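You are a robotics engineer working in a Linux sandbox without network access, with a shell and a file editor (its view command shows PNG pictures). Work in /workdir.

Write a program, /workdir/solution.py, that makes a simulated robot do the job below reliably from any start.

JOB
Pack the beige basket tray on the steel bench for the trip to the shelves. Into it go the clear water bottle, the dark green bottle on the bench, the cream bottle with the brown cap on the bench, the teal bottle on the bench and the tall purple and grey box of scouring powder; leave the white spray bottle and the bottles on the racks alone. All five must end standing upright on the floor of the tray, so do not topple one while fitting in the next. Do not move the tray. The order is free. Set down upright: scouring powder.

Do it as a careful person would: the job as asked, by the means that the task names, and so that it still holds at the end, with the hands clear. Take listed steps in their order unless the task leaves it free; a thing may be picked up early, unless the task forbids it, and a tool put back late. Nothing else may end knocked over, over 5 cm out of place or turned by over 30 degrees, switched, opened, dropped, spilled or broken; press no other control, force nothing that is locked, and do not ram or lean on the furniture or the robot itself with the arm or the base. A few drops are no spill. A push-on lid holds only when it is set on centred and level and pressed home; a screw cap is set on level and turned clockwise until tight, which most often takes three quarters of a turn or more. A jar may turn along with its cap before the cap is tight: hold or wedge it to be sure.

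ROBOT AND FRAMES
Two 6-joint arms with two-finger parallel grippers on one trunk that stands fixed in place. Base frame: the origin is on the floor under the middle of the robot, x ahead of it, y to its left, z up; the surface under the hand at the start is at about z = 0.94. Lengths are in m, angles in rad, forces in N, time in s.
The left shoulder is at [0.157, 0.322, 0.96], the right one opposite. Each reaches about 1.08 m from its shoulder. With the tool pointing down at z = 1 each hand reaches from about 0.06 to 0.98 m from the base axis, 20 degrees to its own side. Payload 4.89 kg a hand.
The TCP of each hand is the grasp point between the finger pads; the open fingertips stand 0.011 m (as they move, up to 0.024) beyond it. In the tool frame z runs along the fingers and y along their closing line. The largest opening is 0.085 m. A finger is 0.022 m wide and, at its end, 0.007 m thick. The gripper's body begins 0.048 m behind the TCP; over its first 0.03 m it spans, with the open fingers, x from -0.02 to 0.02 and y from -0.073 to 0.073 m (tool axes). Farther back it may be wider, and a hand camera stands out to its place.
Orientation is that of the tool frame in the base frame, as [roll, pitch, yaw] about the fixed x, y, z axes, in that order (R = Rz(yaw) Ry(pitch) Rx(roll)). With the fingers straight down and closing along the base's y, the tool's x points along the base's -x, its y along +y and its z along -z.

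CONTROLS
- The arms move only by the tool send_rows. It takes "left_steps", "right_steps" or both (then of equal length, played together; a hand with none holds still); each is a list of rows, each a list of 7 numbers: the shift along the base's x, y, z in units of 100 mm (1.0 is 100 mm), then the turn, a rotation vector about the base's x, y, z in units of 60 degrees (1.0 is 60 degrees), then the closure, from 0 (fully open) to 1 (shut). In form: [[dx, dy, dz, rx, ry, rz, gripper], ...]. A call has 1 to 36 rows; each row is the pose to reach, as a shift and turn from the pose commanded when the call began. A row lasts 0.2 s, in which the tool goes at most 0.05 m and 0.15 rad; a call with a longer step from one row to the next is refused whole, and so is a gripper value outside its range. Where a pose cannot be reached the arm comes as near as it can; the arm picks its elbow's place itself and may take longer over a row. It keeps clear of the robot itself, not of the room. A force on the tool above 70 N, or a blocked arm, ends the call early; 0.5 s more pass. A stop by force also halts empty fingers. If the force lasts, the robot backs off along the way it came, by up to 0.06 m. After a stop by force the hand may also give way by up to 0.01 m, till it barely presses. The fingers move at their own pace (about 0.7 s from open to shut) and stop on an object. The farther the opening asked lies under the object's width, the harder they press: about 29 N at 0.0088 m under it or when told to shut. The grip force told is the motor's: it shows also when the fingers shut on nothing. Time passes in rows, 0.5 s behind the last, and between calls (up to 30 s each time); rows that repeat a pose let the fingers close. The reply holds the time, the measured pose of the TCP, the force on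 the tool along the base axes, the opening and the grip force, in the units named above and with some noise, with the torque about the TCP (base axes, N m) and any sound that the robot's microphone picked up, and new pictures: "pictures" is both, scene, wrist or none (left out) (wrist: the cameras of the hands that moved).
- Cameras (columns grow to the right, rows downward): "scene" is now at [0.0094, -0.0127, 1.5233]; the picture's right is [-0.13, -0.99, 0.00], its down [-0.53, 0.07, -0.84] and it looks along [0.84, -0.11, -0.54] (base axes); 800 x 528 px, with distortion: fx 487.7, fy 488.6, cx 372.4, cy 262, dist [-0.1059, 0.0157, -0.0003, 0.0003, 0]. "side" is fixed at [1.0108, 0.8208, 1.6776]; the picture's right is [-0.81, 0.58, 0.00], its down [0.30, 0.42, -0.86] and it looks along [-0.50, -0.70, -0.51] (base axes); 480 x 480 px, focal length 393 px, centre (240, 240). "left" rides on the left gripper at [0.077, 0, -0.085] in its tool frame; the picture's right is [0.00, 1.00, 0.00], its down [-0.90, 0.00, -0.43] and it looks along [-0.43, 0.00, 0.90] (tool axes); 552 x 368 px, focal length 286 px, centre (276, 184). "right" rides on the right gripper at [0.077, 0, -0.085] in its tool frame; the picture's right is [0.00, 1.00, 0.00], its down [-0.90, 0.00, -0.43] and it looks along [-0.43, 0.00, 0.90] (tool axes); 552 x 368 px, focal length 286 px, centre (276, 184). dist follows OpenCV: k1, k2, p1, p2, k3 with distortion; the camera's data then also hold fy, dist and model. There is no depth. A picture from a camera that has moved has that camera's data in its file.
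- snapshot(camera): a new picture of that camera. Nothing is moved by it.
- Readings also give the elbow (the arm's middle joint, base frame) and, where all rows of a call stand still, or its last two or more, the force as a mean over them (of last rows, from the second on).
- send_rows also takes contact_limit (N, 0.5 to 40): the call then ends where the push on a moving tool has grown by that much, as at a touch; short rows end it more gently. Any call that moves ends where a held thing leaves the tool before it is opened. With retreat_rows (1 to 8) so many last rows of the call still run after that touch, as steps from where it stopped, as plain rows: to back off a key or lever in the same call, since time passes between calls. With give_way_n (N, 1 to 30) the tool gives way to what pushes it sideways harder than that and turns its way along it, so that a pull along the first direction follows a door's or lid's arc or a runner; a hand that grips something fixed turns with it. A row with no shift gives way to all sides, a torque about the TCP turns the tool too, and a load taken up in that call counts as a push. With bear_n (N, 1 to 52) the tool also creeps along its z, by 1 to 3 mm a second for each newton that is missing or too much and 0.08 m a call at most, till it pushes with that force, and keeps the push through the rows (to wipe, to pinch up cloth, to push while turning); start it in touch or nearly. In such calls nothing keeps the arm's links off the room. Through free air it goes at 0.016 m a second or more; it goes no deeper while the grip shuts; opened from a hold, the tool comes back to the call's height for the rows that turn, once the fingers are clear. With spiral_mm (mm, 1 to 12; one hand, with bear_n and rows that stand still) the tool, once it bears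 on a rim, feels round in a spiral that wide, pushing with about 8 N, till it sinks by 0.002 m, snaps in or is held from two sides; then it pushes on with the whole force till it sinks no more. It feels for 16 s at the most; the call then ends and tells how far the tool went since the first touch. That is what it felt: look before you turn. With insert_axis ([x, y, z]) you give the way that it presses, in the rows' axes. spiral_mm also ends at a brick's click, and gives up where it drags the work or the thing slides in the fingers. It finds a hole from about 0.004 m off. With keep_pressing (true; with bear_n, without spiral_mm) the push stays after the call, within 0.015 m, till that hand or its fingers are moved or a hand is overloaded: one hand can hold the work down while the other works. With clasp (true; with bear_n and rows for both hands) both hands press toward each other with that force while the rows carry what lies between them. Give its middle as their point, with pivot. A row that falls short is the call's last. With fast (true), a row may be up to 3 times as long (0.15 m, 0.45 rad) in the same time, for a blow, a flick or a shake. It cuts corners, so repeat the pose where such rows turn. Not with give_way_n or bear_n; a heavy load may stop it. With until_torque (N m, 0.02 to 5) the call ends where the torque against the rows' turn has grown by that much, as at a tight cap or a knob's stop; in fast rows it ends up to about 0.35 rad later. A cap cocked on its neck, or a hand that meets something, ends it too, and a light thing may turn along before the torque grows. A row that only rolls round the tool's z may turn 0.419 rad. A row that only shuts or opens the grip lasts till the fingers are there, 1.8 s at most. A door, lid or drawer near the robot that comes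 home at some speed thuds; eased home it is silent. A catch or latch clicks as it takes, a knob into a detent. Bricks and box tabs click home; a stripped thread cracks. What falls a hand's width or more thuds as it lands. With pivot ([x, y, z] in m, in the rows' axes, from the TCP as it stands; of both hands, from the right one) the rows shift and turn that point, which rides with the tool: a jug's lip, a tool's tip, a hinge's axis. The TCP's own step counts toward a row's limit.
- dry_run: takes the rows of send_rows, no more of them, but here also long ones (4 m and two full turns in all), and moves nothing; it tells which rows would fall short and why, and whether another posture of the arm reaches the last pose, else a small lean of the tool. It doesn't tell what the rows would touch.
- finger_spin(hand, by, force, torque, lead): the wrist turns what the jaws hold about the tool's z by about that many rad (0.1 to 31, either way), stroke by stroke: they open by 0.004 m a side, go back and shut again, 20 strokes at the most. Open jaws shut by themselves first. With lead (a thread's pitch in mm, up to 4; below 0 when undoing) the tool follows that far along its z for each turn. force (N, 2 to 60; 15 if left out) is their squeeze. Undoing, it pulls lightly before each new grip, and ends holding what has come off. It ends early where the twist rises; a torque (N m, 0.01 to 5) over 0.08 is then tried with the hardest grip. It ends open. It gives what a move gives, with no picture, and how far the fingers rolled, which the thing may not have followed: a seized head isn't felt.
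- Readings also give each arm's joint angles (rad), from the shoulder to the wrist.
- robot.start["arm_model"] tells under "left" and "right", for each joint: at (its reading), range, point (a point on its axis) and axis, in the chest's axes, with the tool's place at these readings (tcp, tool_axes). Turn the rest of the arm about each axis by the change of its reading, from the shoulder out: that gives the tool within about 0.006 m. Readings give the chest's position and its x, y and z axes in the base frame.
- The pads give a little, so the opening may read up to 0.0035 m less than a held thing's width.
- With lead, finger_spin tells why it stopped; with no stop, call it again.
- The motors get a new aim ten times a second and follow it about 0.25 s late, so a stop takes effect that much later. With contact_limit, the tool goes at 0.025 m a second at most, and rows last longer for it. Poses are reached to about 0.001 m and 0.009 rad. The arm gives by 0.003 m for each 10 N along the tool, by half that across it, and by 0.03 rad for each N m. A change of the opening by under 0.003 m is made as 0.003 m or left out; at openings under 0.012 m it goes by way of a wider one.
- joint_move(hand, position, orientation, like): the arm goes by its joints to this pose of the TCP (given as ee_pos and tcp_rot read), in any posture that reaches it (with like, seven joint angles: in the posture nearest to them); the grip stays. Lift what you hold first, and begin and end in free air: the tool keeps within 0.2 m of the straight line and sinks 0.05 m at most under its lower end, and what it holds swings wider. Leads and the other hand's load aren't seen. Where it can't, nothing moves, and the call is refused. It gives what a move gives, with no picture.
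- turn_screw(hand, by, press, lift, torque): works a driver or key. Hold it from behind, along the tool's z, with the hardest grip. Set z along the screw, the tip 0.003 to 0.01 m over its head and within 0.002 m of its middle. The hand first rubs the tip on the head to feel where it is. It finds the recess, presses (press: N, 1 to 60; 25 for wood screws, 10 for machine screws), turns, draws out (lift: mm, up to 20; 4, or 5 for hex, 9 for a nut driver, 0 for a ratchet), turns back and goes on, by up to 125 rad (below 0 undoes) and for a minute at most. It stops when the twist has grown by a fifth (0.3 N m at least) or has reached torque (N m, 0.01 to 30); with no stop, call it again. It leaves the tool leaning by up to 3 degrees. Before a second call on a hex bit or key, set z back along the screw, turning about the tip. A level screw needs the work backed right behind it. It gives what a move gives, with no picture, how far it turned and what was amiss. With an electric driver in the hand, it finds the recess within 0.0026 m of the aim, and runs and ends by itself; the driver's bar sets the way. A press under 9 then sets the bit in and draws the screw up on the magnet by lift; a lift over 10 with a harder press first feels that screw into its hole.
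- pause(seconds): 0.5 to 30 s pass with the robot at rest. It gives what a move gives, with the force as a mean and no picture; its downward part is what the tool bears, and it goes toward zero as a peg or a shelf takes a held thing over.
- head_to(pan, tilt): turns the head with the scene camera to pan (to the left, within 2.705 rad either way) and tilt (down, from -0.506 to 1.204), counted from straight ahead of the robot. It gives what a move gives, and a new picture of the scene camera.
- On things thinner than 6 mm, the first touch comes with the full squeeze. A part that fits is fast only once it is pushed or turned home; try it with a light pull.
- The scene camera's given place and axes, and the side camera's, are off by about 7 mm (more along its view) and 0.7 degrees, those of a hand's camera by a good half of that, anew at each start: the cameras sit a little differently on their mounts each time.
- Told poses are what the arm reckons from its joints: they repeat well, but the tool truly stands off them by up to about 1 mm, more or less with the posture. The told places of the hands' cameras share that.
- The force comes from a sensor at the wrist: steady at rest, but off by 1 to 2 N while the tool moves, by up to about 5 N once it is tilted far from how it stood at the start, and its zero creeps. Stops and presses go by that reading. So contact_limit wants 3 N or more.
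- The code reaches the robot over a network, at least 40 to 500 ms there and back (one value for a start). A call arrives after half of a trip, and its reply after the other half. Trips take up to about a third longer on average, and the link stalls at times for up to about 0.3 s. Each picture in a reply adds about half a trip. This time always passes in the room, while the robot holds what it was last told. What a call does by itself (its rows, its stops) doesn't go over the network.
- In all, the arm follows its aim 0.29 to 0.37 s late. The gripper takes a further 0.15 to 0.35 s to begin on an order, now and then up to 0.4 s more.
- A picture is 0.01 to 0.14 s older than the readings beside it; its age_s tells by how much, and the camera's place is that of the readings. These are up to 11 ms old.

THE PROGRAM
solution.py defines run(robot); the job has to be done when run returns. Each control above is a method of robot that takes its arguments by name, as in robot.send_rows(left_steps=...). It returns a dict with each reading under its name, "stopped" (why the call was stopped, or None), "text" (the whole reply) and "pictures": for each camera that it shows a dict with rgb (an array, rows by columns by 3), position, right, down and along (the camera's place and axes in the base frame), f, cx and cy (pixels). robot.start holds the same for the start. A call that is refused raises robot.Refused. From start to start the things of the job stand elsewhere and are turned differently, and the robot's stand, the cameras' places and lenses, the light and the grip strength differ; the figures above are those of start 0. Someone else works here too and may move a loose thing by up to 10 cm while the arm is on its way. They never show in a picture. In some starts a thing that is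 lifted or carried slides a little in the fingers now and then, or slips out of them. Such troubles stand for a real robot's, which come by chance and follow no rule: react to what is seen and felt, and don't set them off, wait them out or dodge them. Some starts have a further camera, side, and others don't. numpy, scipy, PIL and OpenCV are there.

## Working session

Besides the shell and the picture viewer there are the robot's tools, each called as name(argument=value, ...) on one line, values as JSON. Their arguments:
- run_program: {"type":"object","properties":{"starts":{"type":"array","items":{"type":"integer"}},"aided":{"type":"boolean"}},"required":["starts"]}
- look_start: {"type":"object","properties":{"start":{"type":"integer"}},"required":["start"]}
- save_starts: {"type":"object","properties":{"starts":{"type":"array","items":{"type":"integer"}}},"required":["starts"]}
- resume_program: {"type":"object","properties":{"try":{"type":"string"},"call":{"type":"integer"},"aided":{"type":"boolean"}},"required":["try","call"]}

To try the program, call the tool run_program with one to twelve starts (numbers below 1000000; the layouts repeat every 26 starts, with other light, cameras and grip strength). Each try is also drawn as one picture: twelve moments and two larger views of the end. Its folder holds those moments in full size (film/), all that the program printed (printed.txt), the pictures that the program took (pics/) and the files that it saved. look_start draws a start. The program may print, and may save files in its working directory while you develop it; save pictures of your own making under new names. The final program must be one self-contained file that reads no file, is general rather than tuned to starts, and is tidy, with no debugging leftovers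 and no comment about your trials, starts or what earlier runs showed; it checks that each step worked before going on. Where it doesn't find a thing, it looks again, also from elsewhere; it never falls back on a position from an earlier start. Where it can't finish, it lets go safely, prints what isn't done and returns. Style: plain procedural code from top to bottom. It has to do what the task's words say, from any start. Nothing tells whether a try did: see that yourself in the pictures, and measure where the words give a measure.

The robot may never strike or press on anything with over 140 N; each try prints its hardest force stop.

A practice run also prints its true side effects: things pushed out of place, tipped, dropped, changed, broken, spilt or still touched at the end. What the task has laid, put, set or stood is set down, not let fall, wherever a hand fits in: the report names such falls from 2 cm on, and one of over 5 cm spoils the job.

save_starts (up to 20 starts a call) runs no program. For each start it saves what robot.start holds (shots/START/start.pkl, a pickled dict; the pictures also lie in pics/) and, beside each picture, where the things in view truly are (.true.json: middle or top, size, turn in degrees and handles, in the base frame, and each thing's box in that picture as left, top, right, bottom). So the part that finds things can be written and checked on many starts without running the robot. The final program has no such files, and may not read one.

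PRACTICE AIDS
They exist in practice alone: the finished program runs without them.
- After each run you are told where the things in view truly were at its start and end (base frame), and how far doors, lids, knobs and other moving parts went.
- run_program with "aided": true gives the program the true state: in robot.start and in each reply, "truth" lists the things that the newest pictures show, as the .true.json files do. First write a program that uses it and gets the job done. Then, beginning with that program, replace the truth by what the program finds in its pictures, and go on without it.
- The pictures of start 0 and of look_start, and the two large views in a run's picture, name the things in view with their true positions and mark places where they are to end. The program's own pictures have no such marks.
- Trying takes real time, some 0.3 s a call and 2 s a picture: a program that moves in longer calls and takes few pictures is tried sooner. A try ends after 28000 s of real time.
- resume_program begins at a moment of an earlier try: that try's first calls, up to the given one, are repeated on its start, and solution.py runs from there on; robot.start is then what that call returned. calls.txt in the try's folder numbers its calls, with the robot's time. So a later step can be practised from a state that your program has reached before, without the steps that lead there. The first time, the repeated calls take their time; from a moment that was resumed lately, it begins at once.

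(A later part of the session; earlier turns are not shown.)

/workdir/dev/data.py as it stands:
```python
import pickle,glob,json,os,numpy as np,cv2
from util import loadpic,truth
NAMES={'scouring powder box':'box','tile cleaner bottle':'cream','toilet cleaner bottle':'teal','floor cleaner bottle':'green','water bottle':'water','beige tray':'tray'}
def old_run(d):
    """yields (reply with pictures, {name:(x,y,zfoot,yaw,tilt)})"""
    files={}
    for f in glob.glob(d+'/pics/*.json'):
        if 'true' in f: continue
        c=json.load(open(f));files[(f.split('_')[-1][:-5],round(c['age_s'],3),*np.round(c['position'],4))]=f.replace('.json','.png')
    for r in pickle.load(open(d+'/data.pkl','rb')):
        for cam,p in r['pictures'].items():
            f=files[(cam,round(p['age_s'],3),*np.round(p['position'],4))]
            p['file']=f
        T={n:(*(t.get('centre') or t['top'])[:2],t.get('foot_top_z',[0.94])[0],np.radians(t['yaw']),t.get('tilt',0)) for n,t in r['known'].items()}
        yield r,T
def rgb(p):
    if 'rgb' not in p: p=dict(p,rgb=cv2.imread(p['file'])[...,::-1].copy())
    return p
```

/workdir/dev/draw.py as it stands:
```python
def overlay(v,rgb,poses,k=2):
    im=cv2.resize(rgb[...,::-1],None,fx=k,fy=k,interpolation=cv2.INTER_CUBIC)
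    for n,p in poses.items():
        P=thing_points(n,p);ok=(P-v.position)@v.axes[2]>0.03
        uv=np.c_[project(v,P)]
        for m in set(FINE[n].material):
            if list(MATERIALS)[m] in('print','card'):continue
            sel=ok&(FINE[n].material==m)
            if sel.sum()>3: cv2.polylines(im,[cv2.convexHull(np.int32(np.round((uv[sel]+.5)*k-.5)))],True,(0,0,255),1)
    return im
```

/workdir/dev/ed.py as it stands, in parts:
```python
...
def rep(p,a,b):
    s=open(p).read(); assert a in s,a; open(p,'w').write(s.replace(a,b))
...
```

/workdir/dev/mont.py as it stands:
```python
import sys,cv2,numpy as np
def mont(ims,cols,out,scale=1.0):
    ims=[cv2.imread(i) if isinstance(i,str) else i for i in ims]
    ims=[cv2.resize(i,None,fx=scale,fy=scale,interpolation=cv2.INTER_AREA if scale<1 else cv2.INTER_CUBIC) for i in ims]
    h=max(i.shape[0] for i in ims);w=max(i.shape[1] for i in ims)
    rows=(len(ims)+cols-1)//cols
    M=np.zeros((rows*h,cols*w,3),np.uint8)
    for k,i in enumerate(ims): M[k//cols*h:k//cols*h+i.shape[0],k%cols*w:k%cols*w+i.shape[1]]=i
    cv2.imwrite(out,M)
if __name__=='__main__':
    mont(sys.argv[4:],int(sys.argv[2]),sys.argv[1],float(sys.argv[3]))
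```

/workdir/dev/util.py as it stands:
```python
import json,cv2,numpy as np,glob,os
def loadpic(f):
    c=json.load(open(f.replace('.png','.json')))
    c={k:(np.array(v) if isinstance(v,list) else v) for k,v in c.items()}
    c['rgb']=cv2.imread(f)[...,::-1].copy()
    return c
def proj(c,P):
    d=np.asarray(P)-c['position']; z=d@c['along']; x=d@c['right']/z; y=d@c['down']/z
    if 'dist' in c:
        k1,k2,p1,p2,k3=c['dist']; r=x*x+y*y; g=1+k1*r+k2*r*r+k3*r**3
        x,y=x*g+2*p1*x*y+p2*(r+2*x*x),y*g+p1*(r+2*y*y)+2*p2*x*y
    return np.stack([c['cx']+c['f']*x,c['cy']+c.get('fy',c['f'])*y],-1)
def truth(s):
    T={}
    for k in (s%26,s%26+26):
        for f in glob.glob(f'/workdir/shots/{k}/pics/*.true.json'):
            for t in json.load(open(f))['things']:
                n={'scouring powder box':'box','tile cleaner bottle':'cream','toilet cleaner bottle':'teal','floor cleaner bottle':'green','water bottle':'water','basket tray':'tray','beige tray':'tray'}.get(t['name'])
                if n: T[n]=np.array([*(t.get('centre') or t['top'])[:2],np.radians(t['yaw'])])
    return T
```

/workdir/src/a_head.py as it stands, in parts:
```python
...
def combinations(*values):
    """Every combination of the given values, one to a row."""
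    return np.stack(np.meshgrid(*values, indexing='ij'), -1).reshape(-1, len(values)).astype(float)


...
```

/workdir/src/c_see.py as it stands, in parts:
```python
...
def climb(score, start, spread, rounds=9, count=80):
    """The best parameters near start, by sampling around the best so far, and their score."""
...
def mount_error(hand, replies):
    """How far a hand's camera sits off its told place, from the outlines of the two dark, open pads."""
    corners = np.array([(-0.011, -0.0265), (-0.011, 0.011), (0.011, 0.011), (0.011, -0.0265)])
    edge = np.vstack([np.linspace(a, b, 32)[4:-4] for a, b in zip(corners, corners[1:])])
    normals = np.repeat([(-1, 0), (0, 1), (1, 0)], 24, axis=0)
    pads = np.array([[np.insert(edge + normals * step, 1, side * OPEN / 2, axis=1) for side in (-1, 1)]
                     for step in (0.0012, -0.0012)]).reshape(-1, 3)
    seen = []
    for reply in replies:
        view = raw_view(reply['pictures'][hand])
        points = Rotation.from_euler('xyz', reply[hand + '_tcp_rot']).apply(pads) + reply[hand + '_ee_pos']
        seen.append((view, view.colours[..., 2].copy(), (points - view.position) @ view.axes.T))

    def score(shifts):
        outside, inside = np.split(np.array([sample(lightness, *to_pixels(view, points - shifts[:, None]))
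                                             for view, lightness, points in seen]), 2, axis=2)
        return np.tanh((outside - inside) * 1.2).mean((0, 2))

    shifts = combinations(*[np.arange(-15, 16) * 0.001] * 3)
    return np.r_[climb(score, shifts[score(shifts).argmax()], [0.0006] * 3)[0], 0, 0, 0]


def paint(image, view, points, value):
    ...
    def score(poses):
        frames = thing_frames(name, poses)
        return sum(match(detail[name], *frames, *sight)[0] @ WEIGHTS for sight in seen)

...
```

```bash
cd /workdir; cat src/d_plan.py
```

```text
# ---------------------------------------------------------------- planning

RELEASE = {name: OPEN if name == 'box' else 0.06 for name in THINGS}
WIDTH = {name: 0.075 if name == 'box' else 0.032 for name in THINGS}
LOW_CARRY, HIGH_CARRY, CLEAR_HEIGHT = 0.105, 0.265, 1.22
CAP_AHEAD = 0.0095
SWING_LEAN = 0.85


def park_pose(hand):
    return np.array([0.4, -0.5 * SIDE[hand], 1.42, 0.7 * SIDE[hand], 0.3])


def obstacles(cell, without=None):
    walls = np.abs(FINE['tray'].normals[:, 2]) < 0.6
    return cKDTree(np.vstack([np.zeros(3)] + [thing_points(name, pose)[walls if name == 'tray' else ...]
                                              for name, pose in cell.poses.items() if name != without]))


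def gaps(tree, centres, radii=0.0):
    """The least distance from each set of balls to the obstacles, as far as it matters."""
    radii = np.broadcast_to(radii, centres.shape[:-1])
    near = centres[..., 2] - radii < tree.maxes[2] + 0.05
    result = np.full(radii.shape, 0.05)
    result[near] = tree.query(centres[near], distance_upper_bound=0.05 + radii.max())[0] - radii[near]
    return np.minimum(result.min(-1), 0.05)


def risk(gap):
    return np.where(gap > 0.003, 30 * np.exp(-np.maximum(gap, 0) / 0.006), np.inf)


def hand_cost(hand, tree, paths, opening):
    """The cost of each sequence of hand poses: infinite where it is out of reach or touches something."""
    cost = np.full(len(paths), np.inf)
    joints = arm_posture(hand, paths)[0]
    good = ((joints > JOINT_LOW) & (joints < JOINT_HIGH)).all((1, 2)) & (np.abs(paths[..., 3] - outward(hand, paths)) < 3).all(1)
    if good.any():
        centres, radii = robot_balls(hand, paths[good], opening)
        above_bench = (centres[..., 2] - radii).min((1, 2)) - BENCH
        strain = 4 * np.maximum(0.6 - joints[good, :, 2], 0) + (joints[good, :, 4] - np.pi / 2) ** 2
        cost[good] = risk(gaps(tree, centres, radii).min(1)) + risk(above_bench + 0.008) / 4 + strain.max(1)
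    return cost


def between(waypoints, count):
    """Poses along straight legs through the waypoints (second last axis), count to a leg."""
    legs = np.linspace(waypoints[..., :-1, :], waypoints[..., 1:, :], count + 1, axis=-2)[..., 1:, :]
    return np.concatenate([waypoints[..., :1, :], legs.reshape(*legs.shape[:-3], -1, legs.shape[-1])], -2)


def grip_poses(name, pose, azimuths, tilts):
    """Hand poses that take a bottle by its cap or the box by its top, as deep as the fingers' links allow."""
    (middle,), (turn,) = thing_frames(name, pose)
    grips = np.stack(np.broadcast_arrays(0.0, 0.0, 0.0, azimuths, tilts), -1)
    along = tool_axes(grips)[..., 2]
    if name == 'box':
        slant = np.arccos(np.clip(-along @ turn[:, 2], 0.2, 1))
        back = 0.012 * np.sin(slant)
        height = 0.2 - (0.033 + back - 0.0375 * np.sin(slant)) / np.cos(slant)
    else:
        back, height = np.full(along.shape[:-1], CAP_AHEAD), np.full(along.shape[:-1], 0.207 if name == 'water' else 0.216)
    grips[..., :3] = middle + (height - MIDDLE)[..., None] * turn[:, 2] - back[..., None] * along
    return grips


def hover_poses(grips):
    """Where the hand stands just before it closes in on these grips, and just after it has left them."""
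    poses = grips.copy()
    poses[..., :3] += 0.035 * UP - 0.07 * tool_axes(grips)[..., 2]
    return poses


def carrying(name, start, grip, poses):
    """The hand poses that bring a thing, taken at start with this grip, to these poses."""
    (middle,), (turn,) = thing_frames(name, start)
    middles, turns = thing_frames(name, poses)
    flat = poses.reshape(-1, 6)
    tilts = grip[4] + np.cos(grip[3] - start[4]) * (start[3] - flat[:, 3])
    places = middles + turns @ ((grip[:3] - middle) @ turn)
    return np.c_[places, grip[3] + flat[:, 2] - start[2], tilts].reshape(*poses.shape[:-1], 5)


def grip_opening(name, pose):
    """How wide the fingers close in on a thing; there is less room round a fallen one."""
    return 0.05 if pose[3] > 0 and name != 'box' else OPEN


def grip_choices(name, pose, hand):
    """The azimuths and tilts at which a hand might take a thing, and how awkward each is."""
    ahead = outward(hand, pose)
    if pose[3] > 0:
        azimuths, tilts = combinations(ahead + wrap(pose[4] - ahead + np.array([0, np.pi])), np.arange(-1.2, 1.3, 0.12)).T
        slants = np.abs(tilts + np.cos(azimuths - pose[4]) * pose[3])
        cost = np.where(slants < {'box': 1.15, 'water': 2.3}.get(name, 2.1), 0.5 * slants ** 2, np.inf)
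    elif name == 'box':
        azimuths, tilts = combinations(ahead + wrap(pose[2] - ahead + np.arange(4) * np.pi / 2), np.arange(0, 1.15, 0.1)).T
        cost = 4 * tilts
    else:
        azimuths, tilts = combinations(ahead + np.arange(-5, 6) * 0.25, np.arange(0, 1.35, 0.1)).T
        cost = 2 * (tilts - 0.3) ** 2
    return azimuths, tilts, cost + 0.3 * (azimuths - ahead) ** 2


def grip_options(cell, name, tree, like=None):
    """The usable grips of a thing as (cost, hand, hand pose), the best first; like keeps them near a move's grip."""
    pose, options = cell.poses[name], []
    for hand in [like.hand] if like else SIDE:
        azimuths, tilts, cost = grip_choices(name, pose, hand)
        grips = grip_poses(name, pose, azimuths, tilts)
        if like:
            change = np.abs(grips[:, 3:] - like.hands[0, 3:]).max(1)
            cost += np.where(change < 0.3, 30 * change, np.inf)
        for failed in cell.failures:
            if (failed.name, failed.hand) == (name, hand):
                cost += np.where(np.abs(grips[:, 3:] - failed.hands[0, 3:]).max(1) < 0.3, 4, 1)
        cost += hand_cost(hand, tree, between(np.stack([hover_poses(grips), grips], 1), 4), grip_opening(name, pose))
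        if pose[3] == 0:
            cost += hand_cost(hand, tree, between(np.stack([grips, grips + (0, 0, LOW_CARRY, 0, 0)], 1), 3), WIDTH[name]) / 4
        options += [(c, hand, grip) for c, grip in zip(cost, grips) if np.isfinite(c)]
    return sorted(options, key=lambda option: option[0])


def is_packed(cell, name):
    pose = cell.poses.get(name)
    if pose is None or pose[3] > 0 or pose[5] > FLOOR_RISE:
        return False
    return tray_margin(cell.poses['tray'], thing_points(name, pose, COARSE)) > -0.012


def footprint(name):
    """Four discs (centres, radius) that cover a thing seen from above."""
    if name == 'box':
        return combinations((-0.021, 0.021), (-0.021, 0.021)), 0.022
    length, width = np.max(OUTLINES[name][1], axis=0)[1:] / 1000
    return np.linspace((width - length, 0), (length - width, 0), 4), width + 0.001


def tray_layouts(cell):
    """Arrangements of all that stands and isn't placed yet, as (cost, {name: pose}), the best first.

    Each thing gets room all round, a free way in, and a spot in reach of an arm that can fetch it."""
    tray = cell.poses['tray']
    names = [name for name in THINGS if name in cell.poses and cell.poses[name][3] == 0]
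    free = np.array([name not in cell.placed for name in names])
    now = np.array([cell.poses[name][:3] for name in names])
    centres, radii = map(np.array, zip(*map(footprint, names)))
    periods = np.array([np.pi / 2 if name == 'box' else np.pi for name in names])
    others = ~np.eye(len(names), dtype=bool)[:, None, :, None]
    bases = ARM_BASE[:2] * [(1, side) for side in SIDE.values()]
    too_far = np.maximum(np.linalg.norm(now[:, None, :2] - bases, axis=-1) - 0.97, 0)

    def cost(values):
        spots = now.copy()
        spots[free] = values.reshape(-1, 3) * (0.02, 0.02, 0.5)
        cos, sin = np.cos(spots[:, 2:]), np.sin(spots[:, 2:])
        discs = spots[:, None, :2] + centres * cos[..., None] + centres[..., ::-1] * (-1, 1) * sin[..., None]
        way = now[:, :2] - spots[:, :2]
        length = np.linalg.norm(way, axis=1)
        total = 2 * length.sum() + 0.2 * (np.sin((spots[:, 2] - now[:, 2]) * np.pi / periods) ** 2).sum()
        for back, weight in ((0, 3), (0.04, 1), (0.08, 1), (0.12, 1)):
            coming = discs + (way * (back / (length + 1e-6))[:, None])[:, None]
            gap = np.linalg.norm(coming[:, :, None, None] - discs, axis=-1) - radii[:, None, None, None] - radii[:, None]
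            total += weight * (np.logaddexp(0, (0.016 - gap) / 0.007) * others)[free].sum() / 2
        reach = (np.linalg.norm(spots[:, None, :2] - bases, axis=-1) + 20 * (too_far - too_far.min(1, keepdims=True))).min(1)
        total += np.logaddexp(0, (reach[free] - 0.94) / 0.012).sum()
        margin = tray_margin(tray, discs[:, :, None]) - radii[:, None]
        return total + 3 * np.logaddexp(0, (0.004 - margin[free]) / 0.003).sum()

    layouts = []
    bearings = np.arctan2(*(now[free, :2] - tray[:2]).T[::-1])
    for scatter in np.linspace(0, 1.5, 10):
        angles = bearings + scatter * RANDOM.standard_normal(len(bearings))
        first = np.c_[tray[0] + 0.08 * np.cos(angles), tray[1] + 0.08 * np.sin(angles), angles]
        result = minimize(cost, (first / (0.02, 0.02, 0.5)).ravel(), method='L-BFGS-B', options={'maxiter': 40})
        spots = result.x.reshape(-1, 3) * (0.02, 0.02, 0.5)
        layouts.append((result.fun, dict(zip(np.array(names)[free], spots))))
    return sorted(layouts, key=lambda layout: layout[0])


def tray_spots(cell, name, tree, spot):
    """The thing's poses at this spot, turned every way that keeps its outline, with their costs."""
    pose = cell.poses[name]
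    period = {'box': np.pi / 2, 'water': 0.4}.get(name, np.pi)
    yaws = pose[2] + wrap(spot[2] - pose[2], period) + period * np.arange(-3, 4)
    spots = np.array([(spot[0], spot[1], yaw, 0, pose[4], FLOOR_RISE) for yaw in yaws])
    points = thing_points(name, spots, COARSE)
    return spots, risk(gaps(tree, points)) + risk(tray_margin(cell.poses['tray'], points) + 0.012)


def ending_cost(name, hand, tree, grips):
    """The cost of letting go of a thing at each of these hand poses and drawing back."""
    return hand_cost(hand, tree, between(np.stack([grips, hover_poses(grips)], 1), 3), RELEASE[name])


def route_cost(name, hand, tree, paths, hands):
    """The cost of moving the held thing along each of these paths."""
    cost = hand_cost(hand, tree, hands, WIDTH[name])
    good = np.isfinite(cost)
    if good.any():
        cost[good] += risk(gaps(tree, thing_points(name, paths[good], COARSE)[..., ::3, :]).min(1) - 0.003)
    return cost + 2 * np.linalg.norm(np.diff(paths[..., :2], axis=1), axis=-1).sum(1)


def plan_carry(name, hand, tree, start, grip, spots, spot_costs):
    """The best way to the tray as (cost, the thing's poses, the hand's): up, across or round the others, and down."""
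    costs = spot_costs + ending_cost(name, hand, tree, carrying(name, start, grip, spots)) + 0.3 * (spots[:, 2] - start[2]) ** 2
    steps = np.arange(-3, 4) * 0.05
    detours = np.vstack([combinations(steps, steps, LOW_CARRY), combinations(steps[1::2], steps[1::2], HIGH_CARRY)])
    best = (np.inf, None, None)
    for k in np.argsort(costs)[:2]:
        if costs[k] + 1 >= best[0]:
            break
        routes = np.tile([start, start, (start + spots[k]) / 2, spots[k], spots[k]], (len(detours), 1, 1))
        routes[:, 2, :2] += detours[:, :2]
        routes[:, 1:4, 5] = detours[:, 2:]
        low, high = min(start[0], spots[k, 0], 0.45) - 0.001, max(start[0], spots[k, 0], 0.9)
        routes = routes[(routes[:, 2, 0] >= low) & (routes[:, 2, 0] <= high)]
        hands = carrying(name, start, grip, routes)
        cost = costs[k] + 5 * (routes[:, 1, 5] > LOW_CARRY) \
            + route_cost(name, hand, tree, between(routes[:, 1:4], 9), between(hands[:, 1:4], 9))
        if cost.min() < best[0]:
            best = (cost.min(), routes[cost.argmin()], hands[cost.argmin()])
    return best


def swung(hands, swings):
    """The hand poses after they have tilted that much further about the cap that they hold."""
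    poses = hands + swings[..., None] * (0, 0, 0, 0, 1)
    poses[..., :3] += CAP_AHEAD * (tool_axes(hands) - tool_axes(poses))[..., 2]
    return poses


def plan_raise(cell, name, hand, tree, grip):
    """The best way to stand a fallen thing up on its foot, as (cost, the thing's poses, the hand's).

    While a bottle leans far, its weight swings it between the pads, so the hand need not turn all the way with it."""
    start = cell.poses[name]
    ahead = np.array([np.cos(start[4]), np.sin(start[4])])
    along, aside, turn = combinations(np.arange(-0.15, 0.14, 0.035), (-0.06, 0, 0.06), np.arange(-3, 4) * 0.45).T
    ends = np.c_[start[:2] + along[:, None] * ahead + aside[:, None] * (-ahead[1], ahead[0]),
                 start[2] + turn, 0 * turn, start[4] + turn, 0 * turn]
    points = thing_points(name, ends, COARSE)
    ends[tray_margin(cell.poses['tray'], points) > 0, 5] = FLOOR_RISE
    costs = risk(gaps(tree, points[:, ::2])) + 12 * np.hypot(along + MIDDLE * np.sin(start[3]), aside) + turn ** 2
    costs += 100 * (np.maximum(0.42 - ends[:, 0], 0) + np.maximum(ends[:, 0] - 0.98, 0))
    choice, swings = combinations(np.arange(len(ends)), np.arange(5) * 0.45 if name != 'box' and start[3] > 1.05 else 0).T
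    choice, swings = choice.astype(int), -np.cos(grip[3] - start[4]) * swings
    costs = costs[choice] + np.abs(swings) + ending_cost(name, hand, tree, swung(carrying(name, start, grip, ends)[choice], swings))
    order = np.argsort(costs)[:60]
    shares = np.linspace(0, 1, 13)[:, None] ** (2, 2, 3, 1, 3, 1)
    paths = start + (ends[choice[order], None] - start) * shares
    swung_shares = np.minimum((start[3] - paths[..., 3]) / max(start[3] - SWING_LEAN, 0.01), 1)
    paths = np.concatenate([paths[:, :1], paths[:, 1:] + (0, 0, 0, 0, 0, 0.002), paths[:, -1:]], 1)
    hands = swung(carrying(name, start, grip, paths), swings[order, None] * swung_shares[:, np.r_[:13, 12]])
    costs = costs[order] + route_cost(name, hand, tree, paths[:, 4:], hands[:, 4:]) + hand_cost(hand, tree, hands[:, :4], WIDTH[name])
    return costs.min(), paths[costs.argmin()], hands[costs.argmin()]


def plan_transit(hand, tree, start, goal):
    """Waypoints that bring the empty hand over the things from one pose to another, or None."""
    changes = combinations((0, 0.1, -0.1), (0, 0.08, 0.16, -0.08), (0, 0.35, -0.35), (0, 0.7, 1.4))
    routes = np.tile([start, start, (start + goal) / 2, goal, goal], (len(changes), 1, 1))
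    rises = np.maximum(CLEAR_HEIGHT - routes[:, 1:4, 2:3], 0)
    routes[:, 1:4, 2:3] += rises
    routes[:, 1:4, :2] += (ARM_BASE[:2] * (1, SIDE[hand]) - routes[:, 1:4, :2]) * rises * changes[:, 3, None, None]
    routes[:, 2, [0, 2, 4]] += changes[:, :3]
    costs = hand_cost(hand, tree, between(routes, 8)[:, 4:], OPEN) + np.abs(changes) @ (5, 5, 1, 1)
    return routes[costs.argmin(), 1:] if np.isfinite(costs.min()) else None


def plan_move(cell, name, spot=None, like=None, held=None):
    """The best way to handle a thing next: into the tray if it stands, onto its foot if it doesn't.

    held is the hand and its pose if the thing is gripped already."""
    tree, start = obstacles(cell, name), cell.poses[name]
    options = [(0, *held)] if held else grip_options(cell, name, tree, like)
    spots = tray_spots(cell, name, tree, spot) if start[3] == 0 else None
    best, tried = SimpleNamespace(cost=np.inf), []
    for cost, hand, grip in options:
        if cost + 1.5 >= best.cost or len(tried) >= (8 if np.isfinite(best.cost) else 25):
            break
        if not like and any(h == hand and np.abs(g[3:] - grip[3:]).max() < (0.26 if spots else 0.13) for h, g in tried):
            continue
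        tried.append((hand, grip))
        more, path, hands = plan_carry(name, hand, tree, start, grip, *spots) if spots else plan_raise(cell, name, hand, tree, grip)
        if cost + more < best.cost and (like or held or plan_transit(hand, tree, park_pose(hand), hover_poses(grip)) is not None):
            best = SimpleNamespace(cost=cost + more, name=name, hand=hand, path=path, hands=hands)
    return best


def plan_packing(cell):
    """The moves that pack all the standing things, in the best order and arrangement that is found."""
    best_cost, best_moves, tried = np.inf, [], []
    for total, layout in tray_layouts(cell):
        places = np.array([spot[:2] for spot in layout.values()])
        if total + 3 * len(layout) >= best_cost or any(np.abs(places - other).max() < 0.02 for other in tried):
            continue
        tried.append(places)
        ahead, moves, left = SimpleNamespace(poses=dict(cell.poses), failures=cell.failures), [], list(layout)
        while left and total < best_cost:
            choices = []
            for name in left:
                choices.append(plan_move(ahead, name, layout[name]))
                if choices[-1].cost < 8:
                    break
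            move = min(choices, key=lambda choice: choice.cost)
            if not np.isfinite(move.cost):
                break
            moves.append(move)
            left.remove(move.name)
            ahead.poses[move.name] = move.path[-1]
            total += move.cost
        if total + 200 * len(left) < best_cost:
            best_cost, best_moves = total + 200 * len(left), moves
    return best_moves
```

```bash
cd /workdir; cat src/e_run.py; cat src/z_dbg.py
```

```text
# ---------------------------------------------------------------- moving

def send(cell, hand, poses, **options):
    """Plays these hand poses as rows; without poses the hand stands still while the fingers move."""
    turn = Rotation.from_euler('xyz', cell.reply[hand + '_tcp_rot'])
    rows = np.zeros((4, 6)) if poses is None else np.c_[
        (poses[:, :3] - cell.reply[hand + '_ee_pos']) / 0.1,
        (Rotation.from_matrix(tool_axes(poses)) * turn.inv()).as_rotvec() / (np.pi / 3)]
    rows = [row + [cell.closure[hand]] for row in rows.tolist()]
    try:
        cell.reply = cell.robot.send_rows(**{hand + '_steps': rows}, **options)
    except cell.robot.Refused as refusal:
        cell.reply = {**cell.reply, 'stopped': f'refused: {refusal}'}
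    trace(cell, hand, poses)  #DBG


def go(cell, hand, waypoints, speed=0.2, **options):
    """Moves a hand through waypoints, easing in and out; tells whether it got there."""
    route = np.vstack([measured_pose(cell.reply, hand), waypoints])
    steps = np.diff(route, axis=0)
    times = np.maximum(np.linalg.norm(steps[:, :3], axis=1) / speed, np.linalg.norm(steps[:, 3:], axis=1) / min(0.6, 4 * speed))
    times = np.r_[0, np.cumsum(times + 1e-6)]
    count = int(times[-1] / 0.2) + 3
    pace = np.cumsum(np.minimum(np.minimum(np.arange(count), np.arange(count)[::-1]) + 1, 3))
    poses = np.stack([np.interp(pace / pace[-1] * times[-1], times, column) for column in route.T], 1)
    for part in np.array_split(poses, -(-count // 36)):
        send(cell, hand, part, **options)
        if cell.reply['stopped'] or np.linalg.norm(cell.reply[hand + '_ee_pos'] - part[-1, :3]) > 0.012:
            return False
    return True


def set_fingers(cell, hand, opening):
    """Opens the fingers that far, or shuts them with 0; returns the opening that they come to."""
    cell.closure[hand] = 1 - opening / OPEN
    send(cell, hand, None)
    if opening and cell.reply[hand + '_width'] < opening - 0.004:
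        send(cell, hand, None)
    return cell.reply[hand + '_width']


def holds(cell, hand, name):
    return abs(cell.reply[hand + '_width'] - WIDTH[name]) < 0.005


def travel(cell, hand, goal):
    """Brings the empty hand over the things to a pose; tells whether it got there."""
    here = measured_pose(cell.reply, hand)
    if np.abs(here - goal).max() < 0.02:
        return True
    route = plan_transit(hand, obstacles(cell), here, goal)
    return route is not None and go(cell, hand, route)


def park(cell, hand):
    """Brings the empty hand back to its place beside the work, with its fingers open."""
    cell.closure[hand] = 0.0
    if not travel(cell, hand, park_pose(hand)):
        here = measured_pose(cell.reply, hand)
        go(cell, hand, [np.r_[here[:2], max(here[2], CLEAR_HEIGHT), here[3:]]], 0.08)
        go(cell, hand, [np.r_[(3 * here[:2] + park_pose(hand)[:2]) / 4, 1.36, here[3:]]], 0.12)
        go(cell, hand, [park_pose(hand)], 0.12)


def pictures(cell, cameras):
    """A reply that holds new pictures of these cameras."""
    replies = [cell.robot.snapshot(camera=camera) for camera in cameras]
    record(cell, replies)  #DBG
    return {**cell.reply, 'pictures': {camera: reply['pictures'][camera] for camera, reply in zip(cameras, replies)}}


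def look(cell, *cameras):
    return make_views(cell, pictures(cell, cameras))


# ---------------------------------------------------------------- the job

HEAD_TILT = 0.68


def first_survey(cell):
    """Parks the arms, finds the things and sets the cameras right."""
    for hand in SIDE:
        here = measured_pose(cell.reply, hand)
        go(cell, hand, [np.r_[here[:2], 1.34, here[3:]], park_pose(hand)])
    cell.robot.head_to(pan=0, tilt=HEAD_TILT)
    parked = pictures(cell, ('scene', *SIDE))
    cell.bench = {camera: bench_colour(raw_view(picture)) for camera, picture in parked['pictures'].items()}
    cell.errors = {'scene': np.zeros(6), **{hand: mount_error(hand, (cell.robot.start, parked)) for hand in SIDE}}
    views = make_views(cell, parked)
    for name in ('tray', *THINGS):
        seen = sights(cell, name, views, slack=3)
        for pose in search(cell, name, views, False):
            if name not in cell.poses and is_shown(name, pose, seen):
                cell.poses[name] = pose
    if cell.poses:
        calibrate(cell, views + make_views(cell, cell.robot.start))
    for name, pose in cell.poses.items():
        cell.poses[name] = fit(name, pose, sights(cell, name, views), (0.003, 0.2))
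    cell.first = SimpleNamespace(poses=dict(cell.poses), views=views)
    log('errors', {c: np.round(e * 1000, 1).tolist() for c, e in cell.errors.items()})  #DBG
    return views


def survey(cell, views):
    """Checks all things in the views from the parked hands, and looks from further places for any that are lost."""
    update(cell, views)
    for name in cell.lost:
        cell.last_seen[name] = cell.poses.pop(name)
    cell.lost.clear()
    further = []
    for hand, x, y in ((None, 0, 0), ('left', 0.5, 0.1), ('right', 0.5, -0.1), ('left', 0.6, 0.45), ('right', 0.6, -0.45)):
        missing = [name for name in ('tray', *THINGS) if name not in cell.poses]
        if hand and missing:
            cell.robot.head_to(pan=y, tilt=HEAD_TILT)
            further = look(cell, 'scene')
            cell.robot.head_to(pan=0, tilt=HEAD_TILT)
            travel(cell, hand, np.array([x, y, 1.42, 0, 0.05]))
            further += look(cell, hand)
            park(cell, hand)
        for name in missing:
            pose, _ = locate(cell, name, views + further, cell.last_seen.get(name) if abs(y) < 0.3 else None)
            if pose is not None:
                log('   FOUND', name, np.round(pose, 3))  #DBG
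                cell.poses[name] = pose
                check(cell)  #DBG


def next_move(cell):
    """The next thing to do: fallen things are stood up first, as they may lie in the way of the others."""
    fallen = [name for name in THINGS if name in cell.poses and cell.poses[name][3] > 0]
    for move in sorted((plan_move(cell, name) for name in fallen), key=lambda move: move.cost):
        if np.isfinite(move.cost):
            return move
    standing = {name for name in THINGS if name in cell.poses and name not in fallen}
    packed = {name for name in standing if is_packed(cell, name)}
    for placed in (cell.placed & packed, packed):
        cell.placed = placed
        moves = plan_packing(cell) if standing - placed else []
        if moves:
            return moves[0]
    return None


def take(cell, move):
    """Looks at the thing from close by and grips it; returns the move as corrected, or None if that failed."""
    name, hand = move.name, move.hand
    if not travel(cell, hand, hover_poses(move.hands[0])):
        return None
    for _ in range(3):
        changed = update(cell, look(cell, hand, 'scene'), name)
        if changed or cell.lost and all(failed.name != name for failed in cell.failures):
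            return None
        before, move = move.hands[0], plan_move(cell, name, move.path[-1], like=move)
        if not np.isfinite(move.cost) or not go(cell, hand, [hover_poses(move.hands[0])], 0.1):
            return None
        if (np.abs(move.hands[0] - before) < (0.005, 0.005, 0.005, 0.12, 0.13)).all():
            break
    opening = grip_opening(name, move.path[0])
    if opening < OPEN:
        set_fingers(cell, hand, opening)
    if go(cell, hand, move.hands[:1], 0.025, contact_limit=6):
        quality = likeness(name, move.path[0], sights(cell, name, look(cell, hand), slack=3))[1]
        log('  at grip [ 0', quality, ']')  #DBG
        if quality > -0.15:
            set_fingers(cell, hand, 0)
            if holds(cell, hand, name):
                return move
    let_go(cell, hand, opening)
    return None


def let_go(cell, hand, opening):
    """Opens the fingers and draws the hand back the way that it closes in."""
    set_fingers(cell, hand, opening)
    go(cell, hand, [hover_poses(measured_pose(cell.reply, hand))], 0.06)


def carry(cell, move, hands, speed):
    """Moves the hand through these poses, noting its trail; tells whether it got there and still holds the thing."""
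    route = between(np.vstack([measured_pose(cell.reply, move.hand), hands]), 5)
    arrived = go(cell, move.hand, hands, speed)
    cell.trail.extend(route[:np.linalg.norm(route - measured_pose(cell.reply, move.hand), axis=1).argmin() + 1])
    return arrived and holds(cell, move.hand, move.name)


def lower(cell, move, goal):
    """Lowers the held thing till it is borne; tells whether that happened with the hand at about this pose."""
    last = np.inf
    for _ in range(4):
        arrived = go(cell, move.hand, [goal - (0, 0, 0.01, 0, 0)], 0.025, contact_limit=4)
        above = cell.reply[move.hand + '_ee_pos'][2] - goal[2]
        if not holds(cell, move.hand, move.name):
            return False
        if arrived or above < 0.006 or last - above < 0.003:
            return above < 0.035
        last = above
    return False


def unchanged(cell, move, pose):
    """Looks round with the thing held at this pose; tells whether all else is still as it was."""
    cell.poses[move.name] = pose
    return not update(cell, look(cell, move.hand, 'scene'))


def bring(cell, move):
    """Takes the gripped thing along its way and sets it down; returns its pose then, or None if that failed."""
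    name, hand = move.name, move.hand
    if move.path[0, 3] > 0:
        return move.path[-1] if carry(cell, move, move.hands[1:-1], 0.06) and lower(cell, move, move.hands[-1]) else None
    for _ in range(4):
        if not carry(cell, move, move.hands[1:2], 0.05):
            return None
        if unchanged(cell, move, move.path[1]):
            if not carry(cell, move, move.hands[2:4], 0.1):
                return None
            if unchanged(cell, move, move.path[3]):
                if lower(cell, move, move.hands[4]):
                    cell.placed.add(name)
                    return move.path[4]
                if not carry(cell, move, move.hands[3:4], 0.05):
                    return None
                update(cell, look(cell, hand, 'scene'), 'tray')
        held = (hand, carrying(name, move.path[0], move.hands[0], cell.poses[name]))
        move = min((plan_move(cell, name, layout[name], held=held) for _, layout in tray_layouts(cell)[:4]), key=lambda m: m.cost)
        if not np.isfinite(move.cost):
            return None
    return None


def handle(cell, planned):
    """Does one move from the grip to the release, and leaves the hand empty whatever happens."""
    name, hand = planned.name, planned.hand
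    move = take(cell, planned)
    if move is None:
        cell.failures.append(planned)
        return
    cell.held, cell.trail = name, []
    cell.placed.discard(name)
    cell.poses[name] = bring(cell, move)
    cell.held = None
    log('  handled', name, cell.poses[name] is not None)  #DBG
    if cell.poses[name] is None:
        del cell.poses[name]
        if set_fingers(cell, hand, 0) > 0.01:
            cell.failures.append(planned)
            way_back = [pose for pose in cell.trail[::-1] if pose[2] > move.hands[0, 2] + 0.02]
            if not way_back or carry(cell, move, way_back, 0.08) or holds(cell, hand, name):
                lower(cell, move, np.r_[measured_pose(cell.reply, hand)[:2], move.hands[0, 2], measured_pose(cell.reply, hand)[3:]])
        cell.last_seen[name] = measured_pose(cell.reply, hand)
    if cell.reply[hand + '_width'] > 0.01:
        let_go(cell, hand, RELEASE[name])


def run(robot):
    cell = SimpleNamespace(robot=robot, reply=robot.start, closure={hand: 0.0 for hand in SIDE}, poses={}, held=None,
                           trail=[], placed=set(), lost=set(), last_seen={}, failures=[])
    survey(cell, first_survey(cell))
    for _ in range(25):
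        move = next_move(cell) if 'tray' in cell.poses else None
        if move is None:
            break
        log(f'MOVE {move.name} {move.hand} c{move.cost:.1f}', np.round(move.hands[0], 3), np.round(move.path[-1], 3), np.round(move.hands[-1, 4], 2))  #DBG
        handle(cell, move)
        park(cell, move.hand)
        survey(cell, look(cell, 'scene', *SIDE))
    left = [name for name in THINGS if 'tray' not in cell.poses or not is_packed(cell, name)]
    print('Not standing in the tray: ' + ', '.join(left) if left else 'All five things stand upright in the tray.')


import pickle, time, traceback
np.set_printoptions(suppress=True)
LOG, DATA, TRUTH = [], [], {}
NAMES = {'scouring powder box': 'box', 'tile cleaner bottle': 'cream', 'toilet cleaner bottle': 'teal', 'floor cleaner bottle': 'green', 'water bottle': 'water', 'beige tray': 'tray'}
def log(*a): LOG.append(' '.join(map(str, a)))
def note(r):
    for t in r.get('truth') or []:
        if t['name'] in NAMES: TRUTH[NAMES[t['name']]] = t
def trace(cell, hand, poses):
    r = cell.reply
    err = '' if poses is None else np.round((measured_pose(r, hand) - poses[-1]) * 1000).astype(int)
    log(f"    t={r['time']} {hand} n={0 if poses is None else len(poses)} {np.round(r[hand + '_ee_pos'], 3)} {err} w={r[hand + '_width']} F={r[hand + '_force']}", ('STOP ' + r['stopped'][:75]) if r['stopped'] else '')
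def record(cell, replies):
    for r in replies:
        note(r)
        DATA.append({**{k: v for k, v in r.items() if k != 'pictures'}, 'pictures': {c: {k: v for k, v in p.items() if k != 'rgb'} for c, p in r['pictures'].items()}, 'known': dict(TRUTH), 'first': r is replies[0], 'state': {k: v for k, v in cell.reply.items() if k.endswith(('ee_pos', 'tcp_rot', 'width'))}})
def check(cell):
    DATA.append({'pictures': {}, 'known': dict(TRUTH), 'cell': {k: pickle.loads(pickle.dumps(v)) for k, v in vars(cell).items() if k in ('poses', 'errors', 'bench', 'held')}})
    out = []
    for n, p in cell.poses.items():
        if n in TRUTH:
            t = TRUTH[n]; c = np.array((t.get('centre') or t['top'])[:2])
            out.append(f"{n} {(p[0] - c[0]) * 1000:.0f},{(p[1] - c[1]) * 1000:.0f},{0 if n == 'water' else np.degrees(wrap(p[2] - np.radians(t['yaw']), np.pi / 2 if n == 'box' else np.pi)):.0f}" + (f" lean {np.degrees(p[3]):.0f}/{t.get('tilt')}" if p[3] or t.get('tilt', 0) > 2 else ''))
    if out: log('   err', ' | '.join(out))
real_run = run
def run(robot):
    t0 = time.process_time()
    try: real_run(robot)
    except Exception: print(traceback.format_exc())
    finally:
        open('log.txt', 'w').write('\n'.join(LOG) + '\n'); pickle.dump(DATA, open('data.pkl', 'wb'))
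        print(f'cpu {time.process_time() - t0:.0f}s moves', sum(l.startswith('MOVE') for l in LOG), 'slips', sum('left the tool' in l for l in LOG), ' '.join(l.split()[0] + ':' + l.split()[1] for l in LOG if l.startswith(('   MOVED', '   LOST', '   FOUND', '   NUDGED'))))
```

```bash
cd /workdir; export OMP_NUM_THREADS=1 OPENBLAS_NUM_THREADS=1; cat dev/ed.py; cat dev/t_mem.py; cat dev/lib.py
python3 - <<'E'
exec(open('dev/ed.py').read())
rep(C, """    shifts = combinations(*[np.arange(-15, 16) * 0.001] * 3)
    return np.r_[climb(score, shifts[score(shifts).argmax()], [0.0006] * 3)[0], 0, 0, 0]
""", """    shifts = combinations(*[np.arange(-15, 16) * 0.001] * 3)
    scores = np.concatenate([score(part) for part in np.array_split(shifts, 60)])
    return np.r_[climb(score, shifts[scores.argmax()], [0.0006] * 3)[0], 0, 0, 0]
""")
E
python3 dev/t_mem.py runs/018_start201; ls runs/018_start210/pics | head -120 | tr '\n' ' '
```

```text
def sub(p,a,b,new):
    s=open(p).read(); i=s.index(a); j=s.index(b,i+1) if b else len(s)
    open(p,'w').write(s[:i]+new+s[j:])
def rep(p,a,b):
    s=open(p).read(); assert a in s,a; open(p,'w').write(s.replace(a,b))
A,B,C,D,E,Z=['/workdir/src/'+n+'.py' for n in 'a_head b_arm c_see d_plan e_run z_dbg'.split()]
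exec(open('dev/lib.py').read())
import resource,json
from util import loadpic
def peak(w): print(w,resource.getrusage(0).ru_maxrss//1024,'MB',f'{time.process_time():.1f}s',flush=True)
peak('import')
d=sys.argv[1]+'/pics/'
def reply(files):
    r={'pictures':{c:loadpic(d+f'{k}_{c}.png') for c,k in files.items()}}
    for h in SIDE:
        p=r['pictures'][h];Rc=np.array([p['right'],p['down'],p['along']]).T
        Rt=Rc@np.array([[0,1,0],[-.9,0,-.43],[-.43,0,.9]]);R=Rotation.from_matrix(Rt)
        r[h+'_tcp_rot']=R.as_euler('xyz');r[h+'_ee_pos']=p['position']-R.apply([.077,0,-.085]);r[h+'_width']=.085
    return r
start=reply(dict(scene='000',left='000',right='000'));parked=reply(dict(scene='005',left='006',right='007'))
go=lambda *a,**k:True
pictures=lambda *a:parked
for f in ('mount_error','make_views','search','calibrate'):
    def w(f=f,g=globals()[f]):
        def h(*a,**k):
            r=g(*a,**k);peak(f);return r
        return h
    globals()[f]=w()
cell=SimpleNamespace(robot=SimpleNamespace(start=start,head_to=lambda **k:0),reply=start,poses={},held=None,placed=set(),lost=set(),last_seen={},failures=[])
v=first_survey(cell);survey(cell,v);peak('survey');print(LOG[-3:]);next_move(cell);peak('plan')
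locate(cell,'teal',v);peak('locate')
import sys,glob; sys.path.insert(0,'/workdir/dev')
exec(''.join(open(f).read() for f in sorted(glob.glob('/workdir/src/*.py'))))
from data import old_run,rgb
from mont import mont
import time,pickle
exec(open('/workdir/dev/load.py').read());exec(open('/workdir/dev/draw.py').read())
import 123 MB 1.2s
mount_error 125 MB 2.2s
mount_error 125 MB 3.0s
make_views 211 MB 3.4s
search 274 MB 6.0s
search 295 MB 7.5s
search 295 MB 8.4s
search 295 MB 9.8s
search 295 MB 11.3s
search 295 MB 11.8s
make_views 358 MB 12.2s
calibrate 359 MB 15.2s
survey 359 MB 21.7s
['    shown water q0.88/1.00 top 0.97', "errors {'scene': [0.3, -5.0, 8.8, -8.7, 1.3, -6.5], 'left': [0.3, -0.9, 5.2, 0.5, 3.0, -4.8], 'right': [0.7, 4.2, 0.7, 0.1, 3.1, 3.9]}", "  look ['scene', 'left', 'right'] tray q0.53/1.00 cream q0.63/1.00 box q0.80/1.00 teal q0.79/1.00 green q0.69/1.00 water q0.66/1.00"]
plan 359 MB 27.7s
search 359 MB 29.6s
search 359 MB 43.2s
locate 359 MB 44.1s
000_left.json 000_left.png 000_right.json 000_right.png 000_scene.json 000_scene.png 000_side.json 000_side.png 004_scene.json 004_scene.png 005_scene.json 005_scene.png 006_left.json 006_left.png 007_right.json 007_right.png 010_right.json 010_right.png 011_scene.json 011_scene.png 015_right.json 015_right.png 022_scene.json 022_scene.png 023_left.json 023_left.png 024_right.json 024_right.png 027_right.json 027_right.png 028_scene.json 028_scene.png 032_right.json 032_right.png 036_right.json 036_right.png 037_scene.json 037_scene.png 039_right.json 039_right.png 040_scene.json 040_scene.png 047_scene.json 047_scene.png 048_left.json 048_left.png 049_right.json 049_right.png 052_left.json 052_left.png 053_scene.json 053_scene.png 057_left.json 057_left.png 060_left.json 060_left.png 061_scene.json 061_scene.png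 066_scene.json 066_scene.png 067_left.json 067_left.png 068_right.json 068_right.png 071_left.json 071_left.png 072_scene.json 072_scene.png 075_left.json 075_left.png 086_scene.json 086_scene.png 087_left.json 087_left.png 088_right.json 088_right.png 090_left.json 090_left.png 091_scene.json 091_scene.png 094_left.json 094_left.png 098_left.json 098_left.png 099_scene.json 099_scene.png 101_left.json 101_left.png 102_scene.json 102_scene.png 108_scene.json 108_scene.png 109_left.json 109_left.png 110_right.json 110_right.png 112_right.json 112_right.png 113_scene.json 113_scene.png 116_right.json 116_right.png 120_right.json 120_right.png 121_scene.json 121_scene.png 123_right.json 123_right.png 124_scene.json 124_scene.png 130_scene.json 130_scene.png 131_left.json 131_left.png 132_right.json 132_right.png 134_right.json 134_right.png 135_scene.json 135_scene.png 
```

```bash
cd /workdir; cat dev/pics.py dev/load.py dev/draw.py; P=runs/018_start210/pics; python3 dev/pics.py 3 $P/066_scene.png $P/067_left.png $P/071_left.png $P/072_scene.png $P/075_left.png $P/087_left.png $P/090_left.png $P/052_left.png $P/006_left.png; grep -nE "^MOVE|handled|DROP|FOUND|MOVED|LOST|NUDGED|left the tool|locate box|shown box" runs/018_start210/log.txt | head -60
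```

```text
import sys,glob,cv2,pickle,json; sys.path.insert(0,'dev')
from mont import mont
ims=[]
for f in sys.argv[2:]:
    im=cv2.resize(cv2.imread(f),(552,368)); cv2.putText(im,f.split('/')[-1],(5,20),0,.6,(0,255,255),2); ims.append(im)
mont(ims,int(sys.argv[1]),'dev/m.png')
import pickle,glob,json
def fake_reply():
    r={}
    for h in SIDE:
        p=park_pose(h);r[h+'_ee_pos']=p[:3];r[h+'_tcp_rot']=Rotation.from_matrix(tool_axes(p)).as_euler('xyz');r[h+'_width']=0.085
    return r
def moments(d):
    """yields (cell, reply-with-pictures, truth) at each check"""
    files={}
    for f in sorted(glob.glob(d+'/pics/*.json')):
        if 'true' in f: continue
        c=json.load(open(f));files.setdefault((f.split('_')[-1][:-5],round(c['age_s'],3),*np.round(c['position'],4)),[]).append(f.replace('.json','.png'))
    pics={};state=None;first=None
    for r in pickle.load(open(d+'/data.pkl','rb')):
        if 'cell' in r:
            cell=SimpleNamespace(**r['cell']);cell.failures=[];cell.lost=set();cell.placed=set();cell.dropped=set()
            cell.reply=state or fake_reply()
            if pics: last=pics
            reply={**cell.reply,'pictures':{c:rgb(p) for c,p in last.items()}}
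            if first is None: first=SimpleNamespace(poses=dict(cell.poses),views=make_views(cell,reply))
            cell.first=first
            yield cell,reply,r['known'];pics={}
        else:
            if r.get('state'): state=r['state'];pics={} if r.get('first') else pics
            for cam,p in r['pictures'].items():
                p['file']=files[(cam,round(p['age_s'],3),*np.round(p['position'],4))].pop(0);pics[cam]=p
def true_pose(n,t):
    c=(t.get('centre') or t['top']);return np.array([c[0],c[1],np.radians(t['yaw']),0,0,0])
def overlay(v,rgb,poses,k=2):
    im=cv2.resize(rgb[...,::-1],None,fx=k,fy=k,interpolation=cv2.INTER_CUBIC)
    for n,p in poses.items():
        P=thing_points(n,p);ok=(P-v.position)@v.axes[2]>0.03
        uv=np.c_[project(v,P)]
        for m in set(FINE[n].material):
            if list(MATERIALS)[m] in('print','card'):continue
            sel=ok&(FINE[n].material==m)
            if sel.sum()>3: cv2.polylines(im,[cv2.convexHull(np.int32(np.round((uv[sel]+.5)*k-.5)))],True,(0,0,255),1)
    return im
5:    shown box q0.91/1.00 top 0.98
11:MOVE cream right c1.8 [ 0.872 -0.163  1.164  0.307  0.6  ] [ 0.641 -0.022 -0.402  0.     0.     0.003] 0.6
20:    t=59.8 right n=13 [ 0.873 -0.162  1.243] [  0   0 -26  -3   4] w=0.0 F=[0.0, -1.4, -1.7] STOP stopped in row 10 (right hand): the held thing left the tool; the commanded
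21:  handled cream False
33:   FOUND cream [ 0.874 -0.16   0.473  0.     0.     0.   ]
34:MOVE cream right c1.8 [ 0.87  -0.161  1.164  0.309  0.5  ] [ 0.641 -0.021 -0.408  0.     0.     0.003] 0.5
48:  handled cream True
53:MOVE box left c3.0 [ 0.832  0.303  1.114 -0.43   0.2  ] [ 0.688  0.07  -0.344  0.     0.     0.003] 0.2
56:    shown box q0.84/1.00 top 0.96
64:    t=158.5 left n=21 [0.809 0.25  1.22 ] [ 120  179    1 1266    4] w=0.0 F=[0.0, -0.5, 0.7] STOP stopped in row 5 (left hand): the held thing left the tool; the commanded p
65:  handled box False
69:   locate box False [1.4   0.606 4.275 0.    0.    0.   ] 70
70:    shown box q0.44/1.00 top 0.02
71:   locate box False [0.904 0.43  1.078 0.    0.    0.   ] -20
72:    shown box q-0.10/1.00 top 0.02
73:   locate box False [0.904 0.43  1.076 0.    0.    0.   ] -20
74:    shown box q-0.10/1.00 top 0.02
75:   locate box True [0.889 0.407 4.222 1.569 4.213 0.   ] 143
76:    shown box q0.67/1.00 top 0.83
77:    shown box q-0.95/0.92 top 0.02
78:   locate box True [0.889 0.407 4.22  1.569 4.214 0.   ] 143
79:    shown box q0.67/1.00 top 0.83
80:    shown box q-0.95/0.92 top 0.02
81:   locate box True [0.889 0.407 4.213 1.568 4.209 0.   ] 143
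82:    shown box q0.67/1.00 top 0.83
83:    shown box q-0.95/0.92 top 0.02
84:   FOUND box [0.889 0.407 4.213 1.568 4.209 0.   ]
85:MOVE box left c13.8 [0.854 0.344 0.987 1.068 0.48 ] [0.774 0.322 5.563 0.    5.559 0.   ] -1.09
88:    shown box q0.85/1.00 top 0.84
97:  handled box True
102:MOVE box left c2.8 [ 0.774  0.319  1.107 -1.115  0.   ] [0.688 0.07  4.368 0.    5.139 0.003] 0.0
115:    shown box q0.79/1.00 top 0.94
136:  handled box True
141:MOVE teal right c1.9 [ 0.79  -0.358  1.165 -0.418  0.3  ] [ 0.627 -0.115  2.537  0.     0.     0.003] 0.3
155:  handled teal True
160:MOVE green right c1.4 [ 0.588 -0.282  1.165  0.256  0.3  ] [ 0.509 -0.066  1.723  0.     0.     0.003] 0.3
174:  handled green True
179:MOVE water left c0.8 [ 0.564  0.361  1.156 -0.117  0.3  ] [0.57  0.108 0.171 0.    0.    0.003] 0.3
193:  handled water True
```

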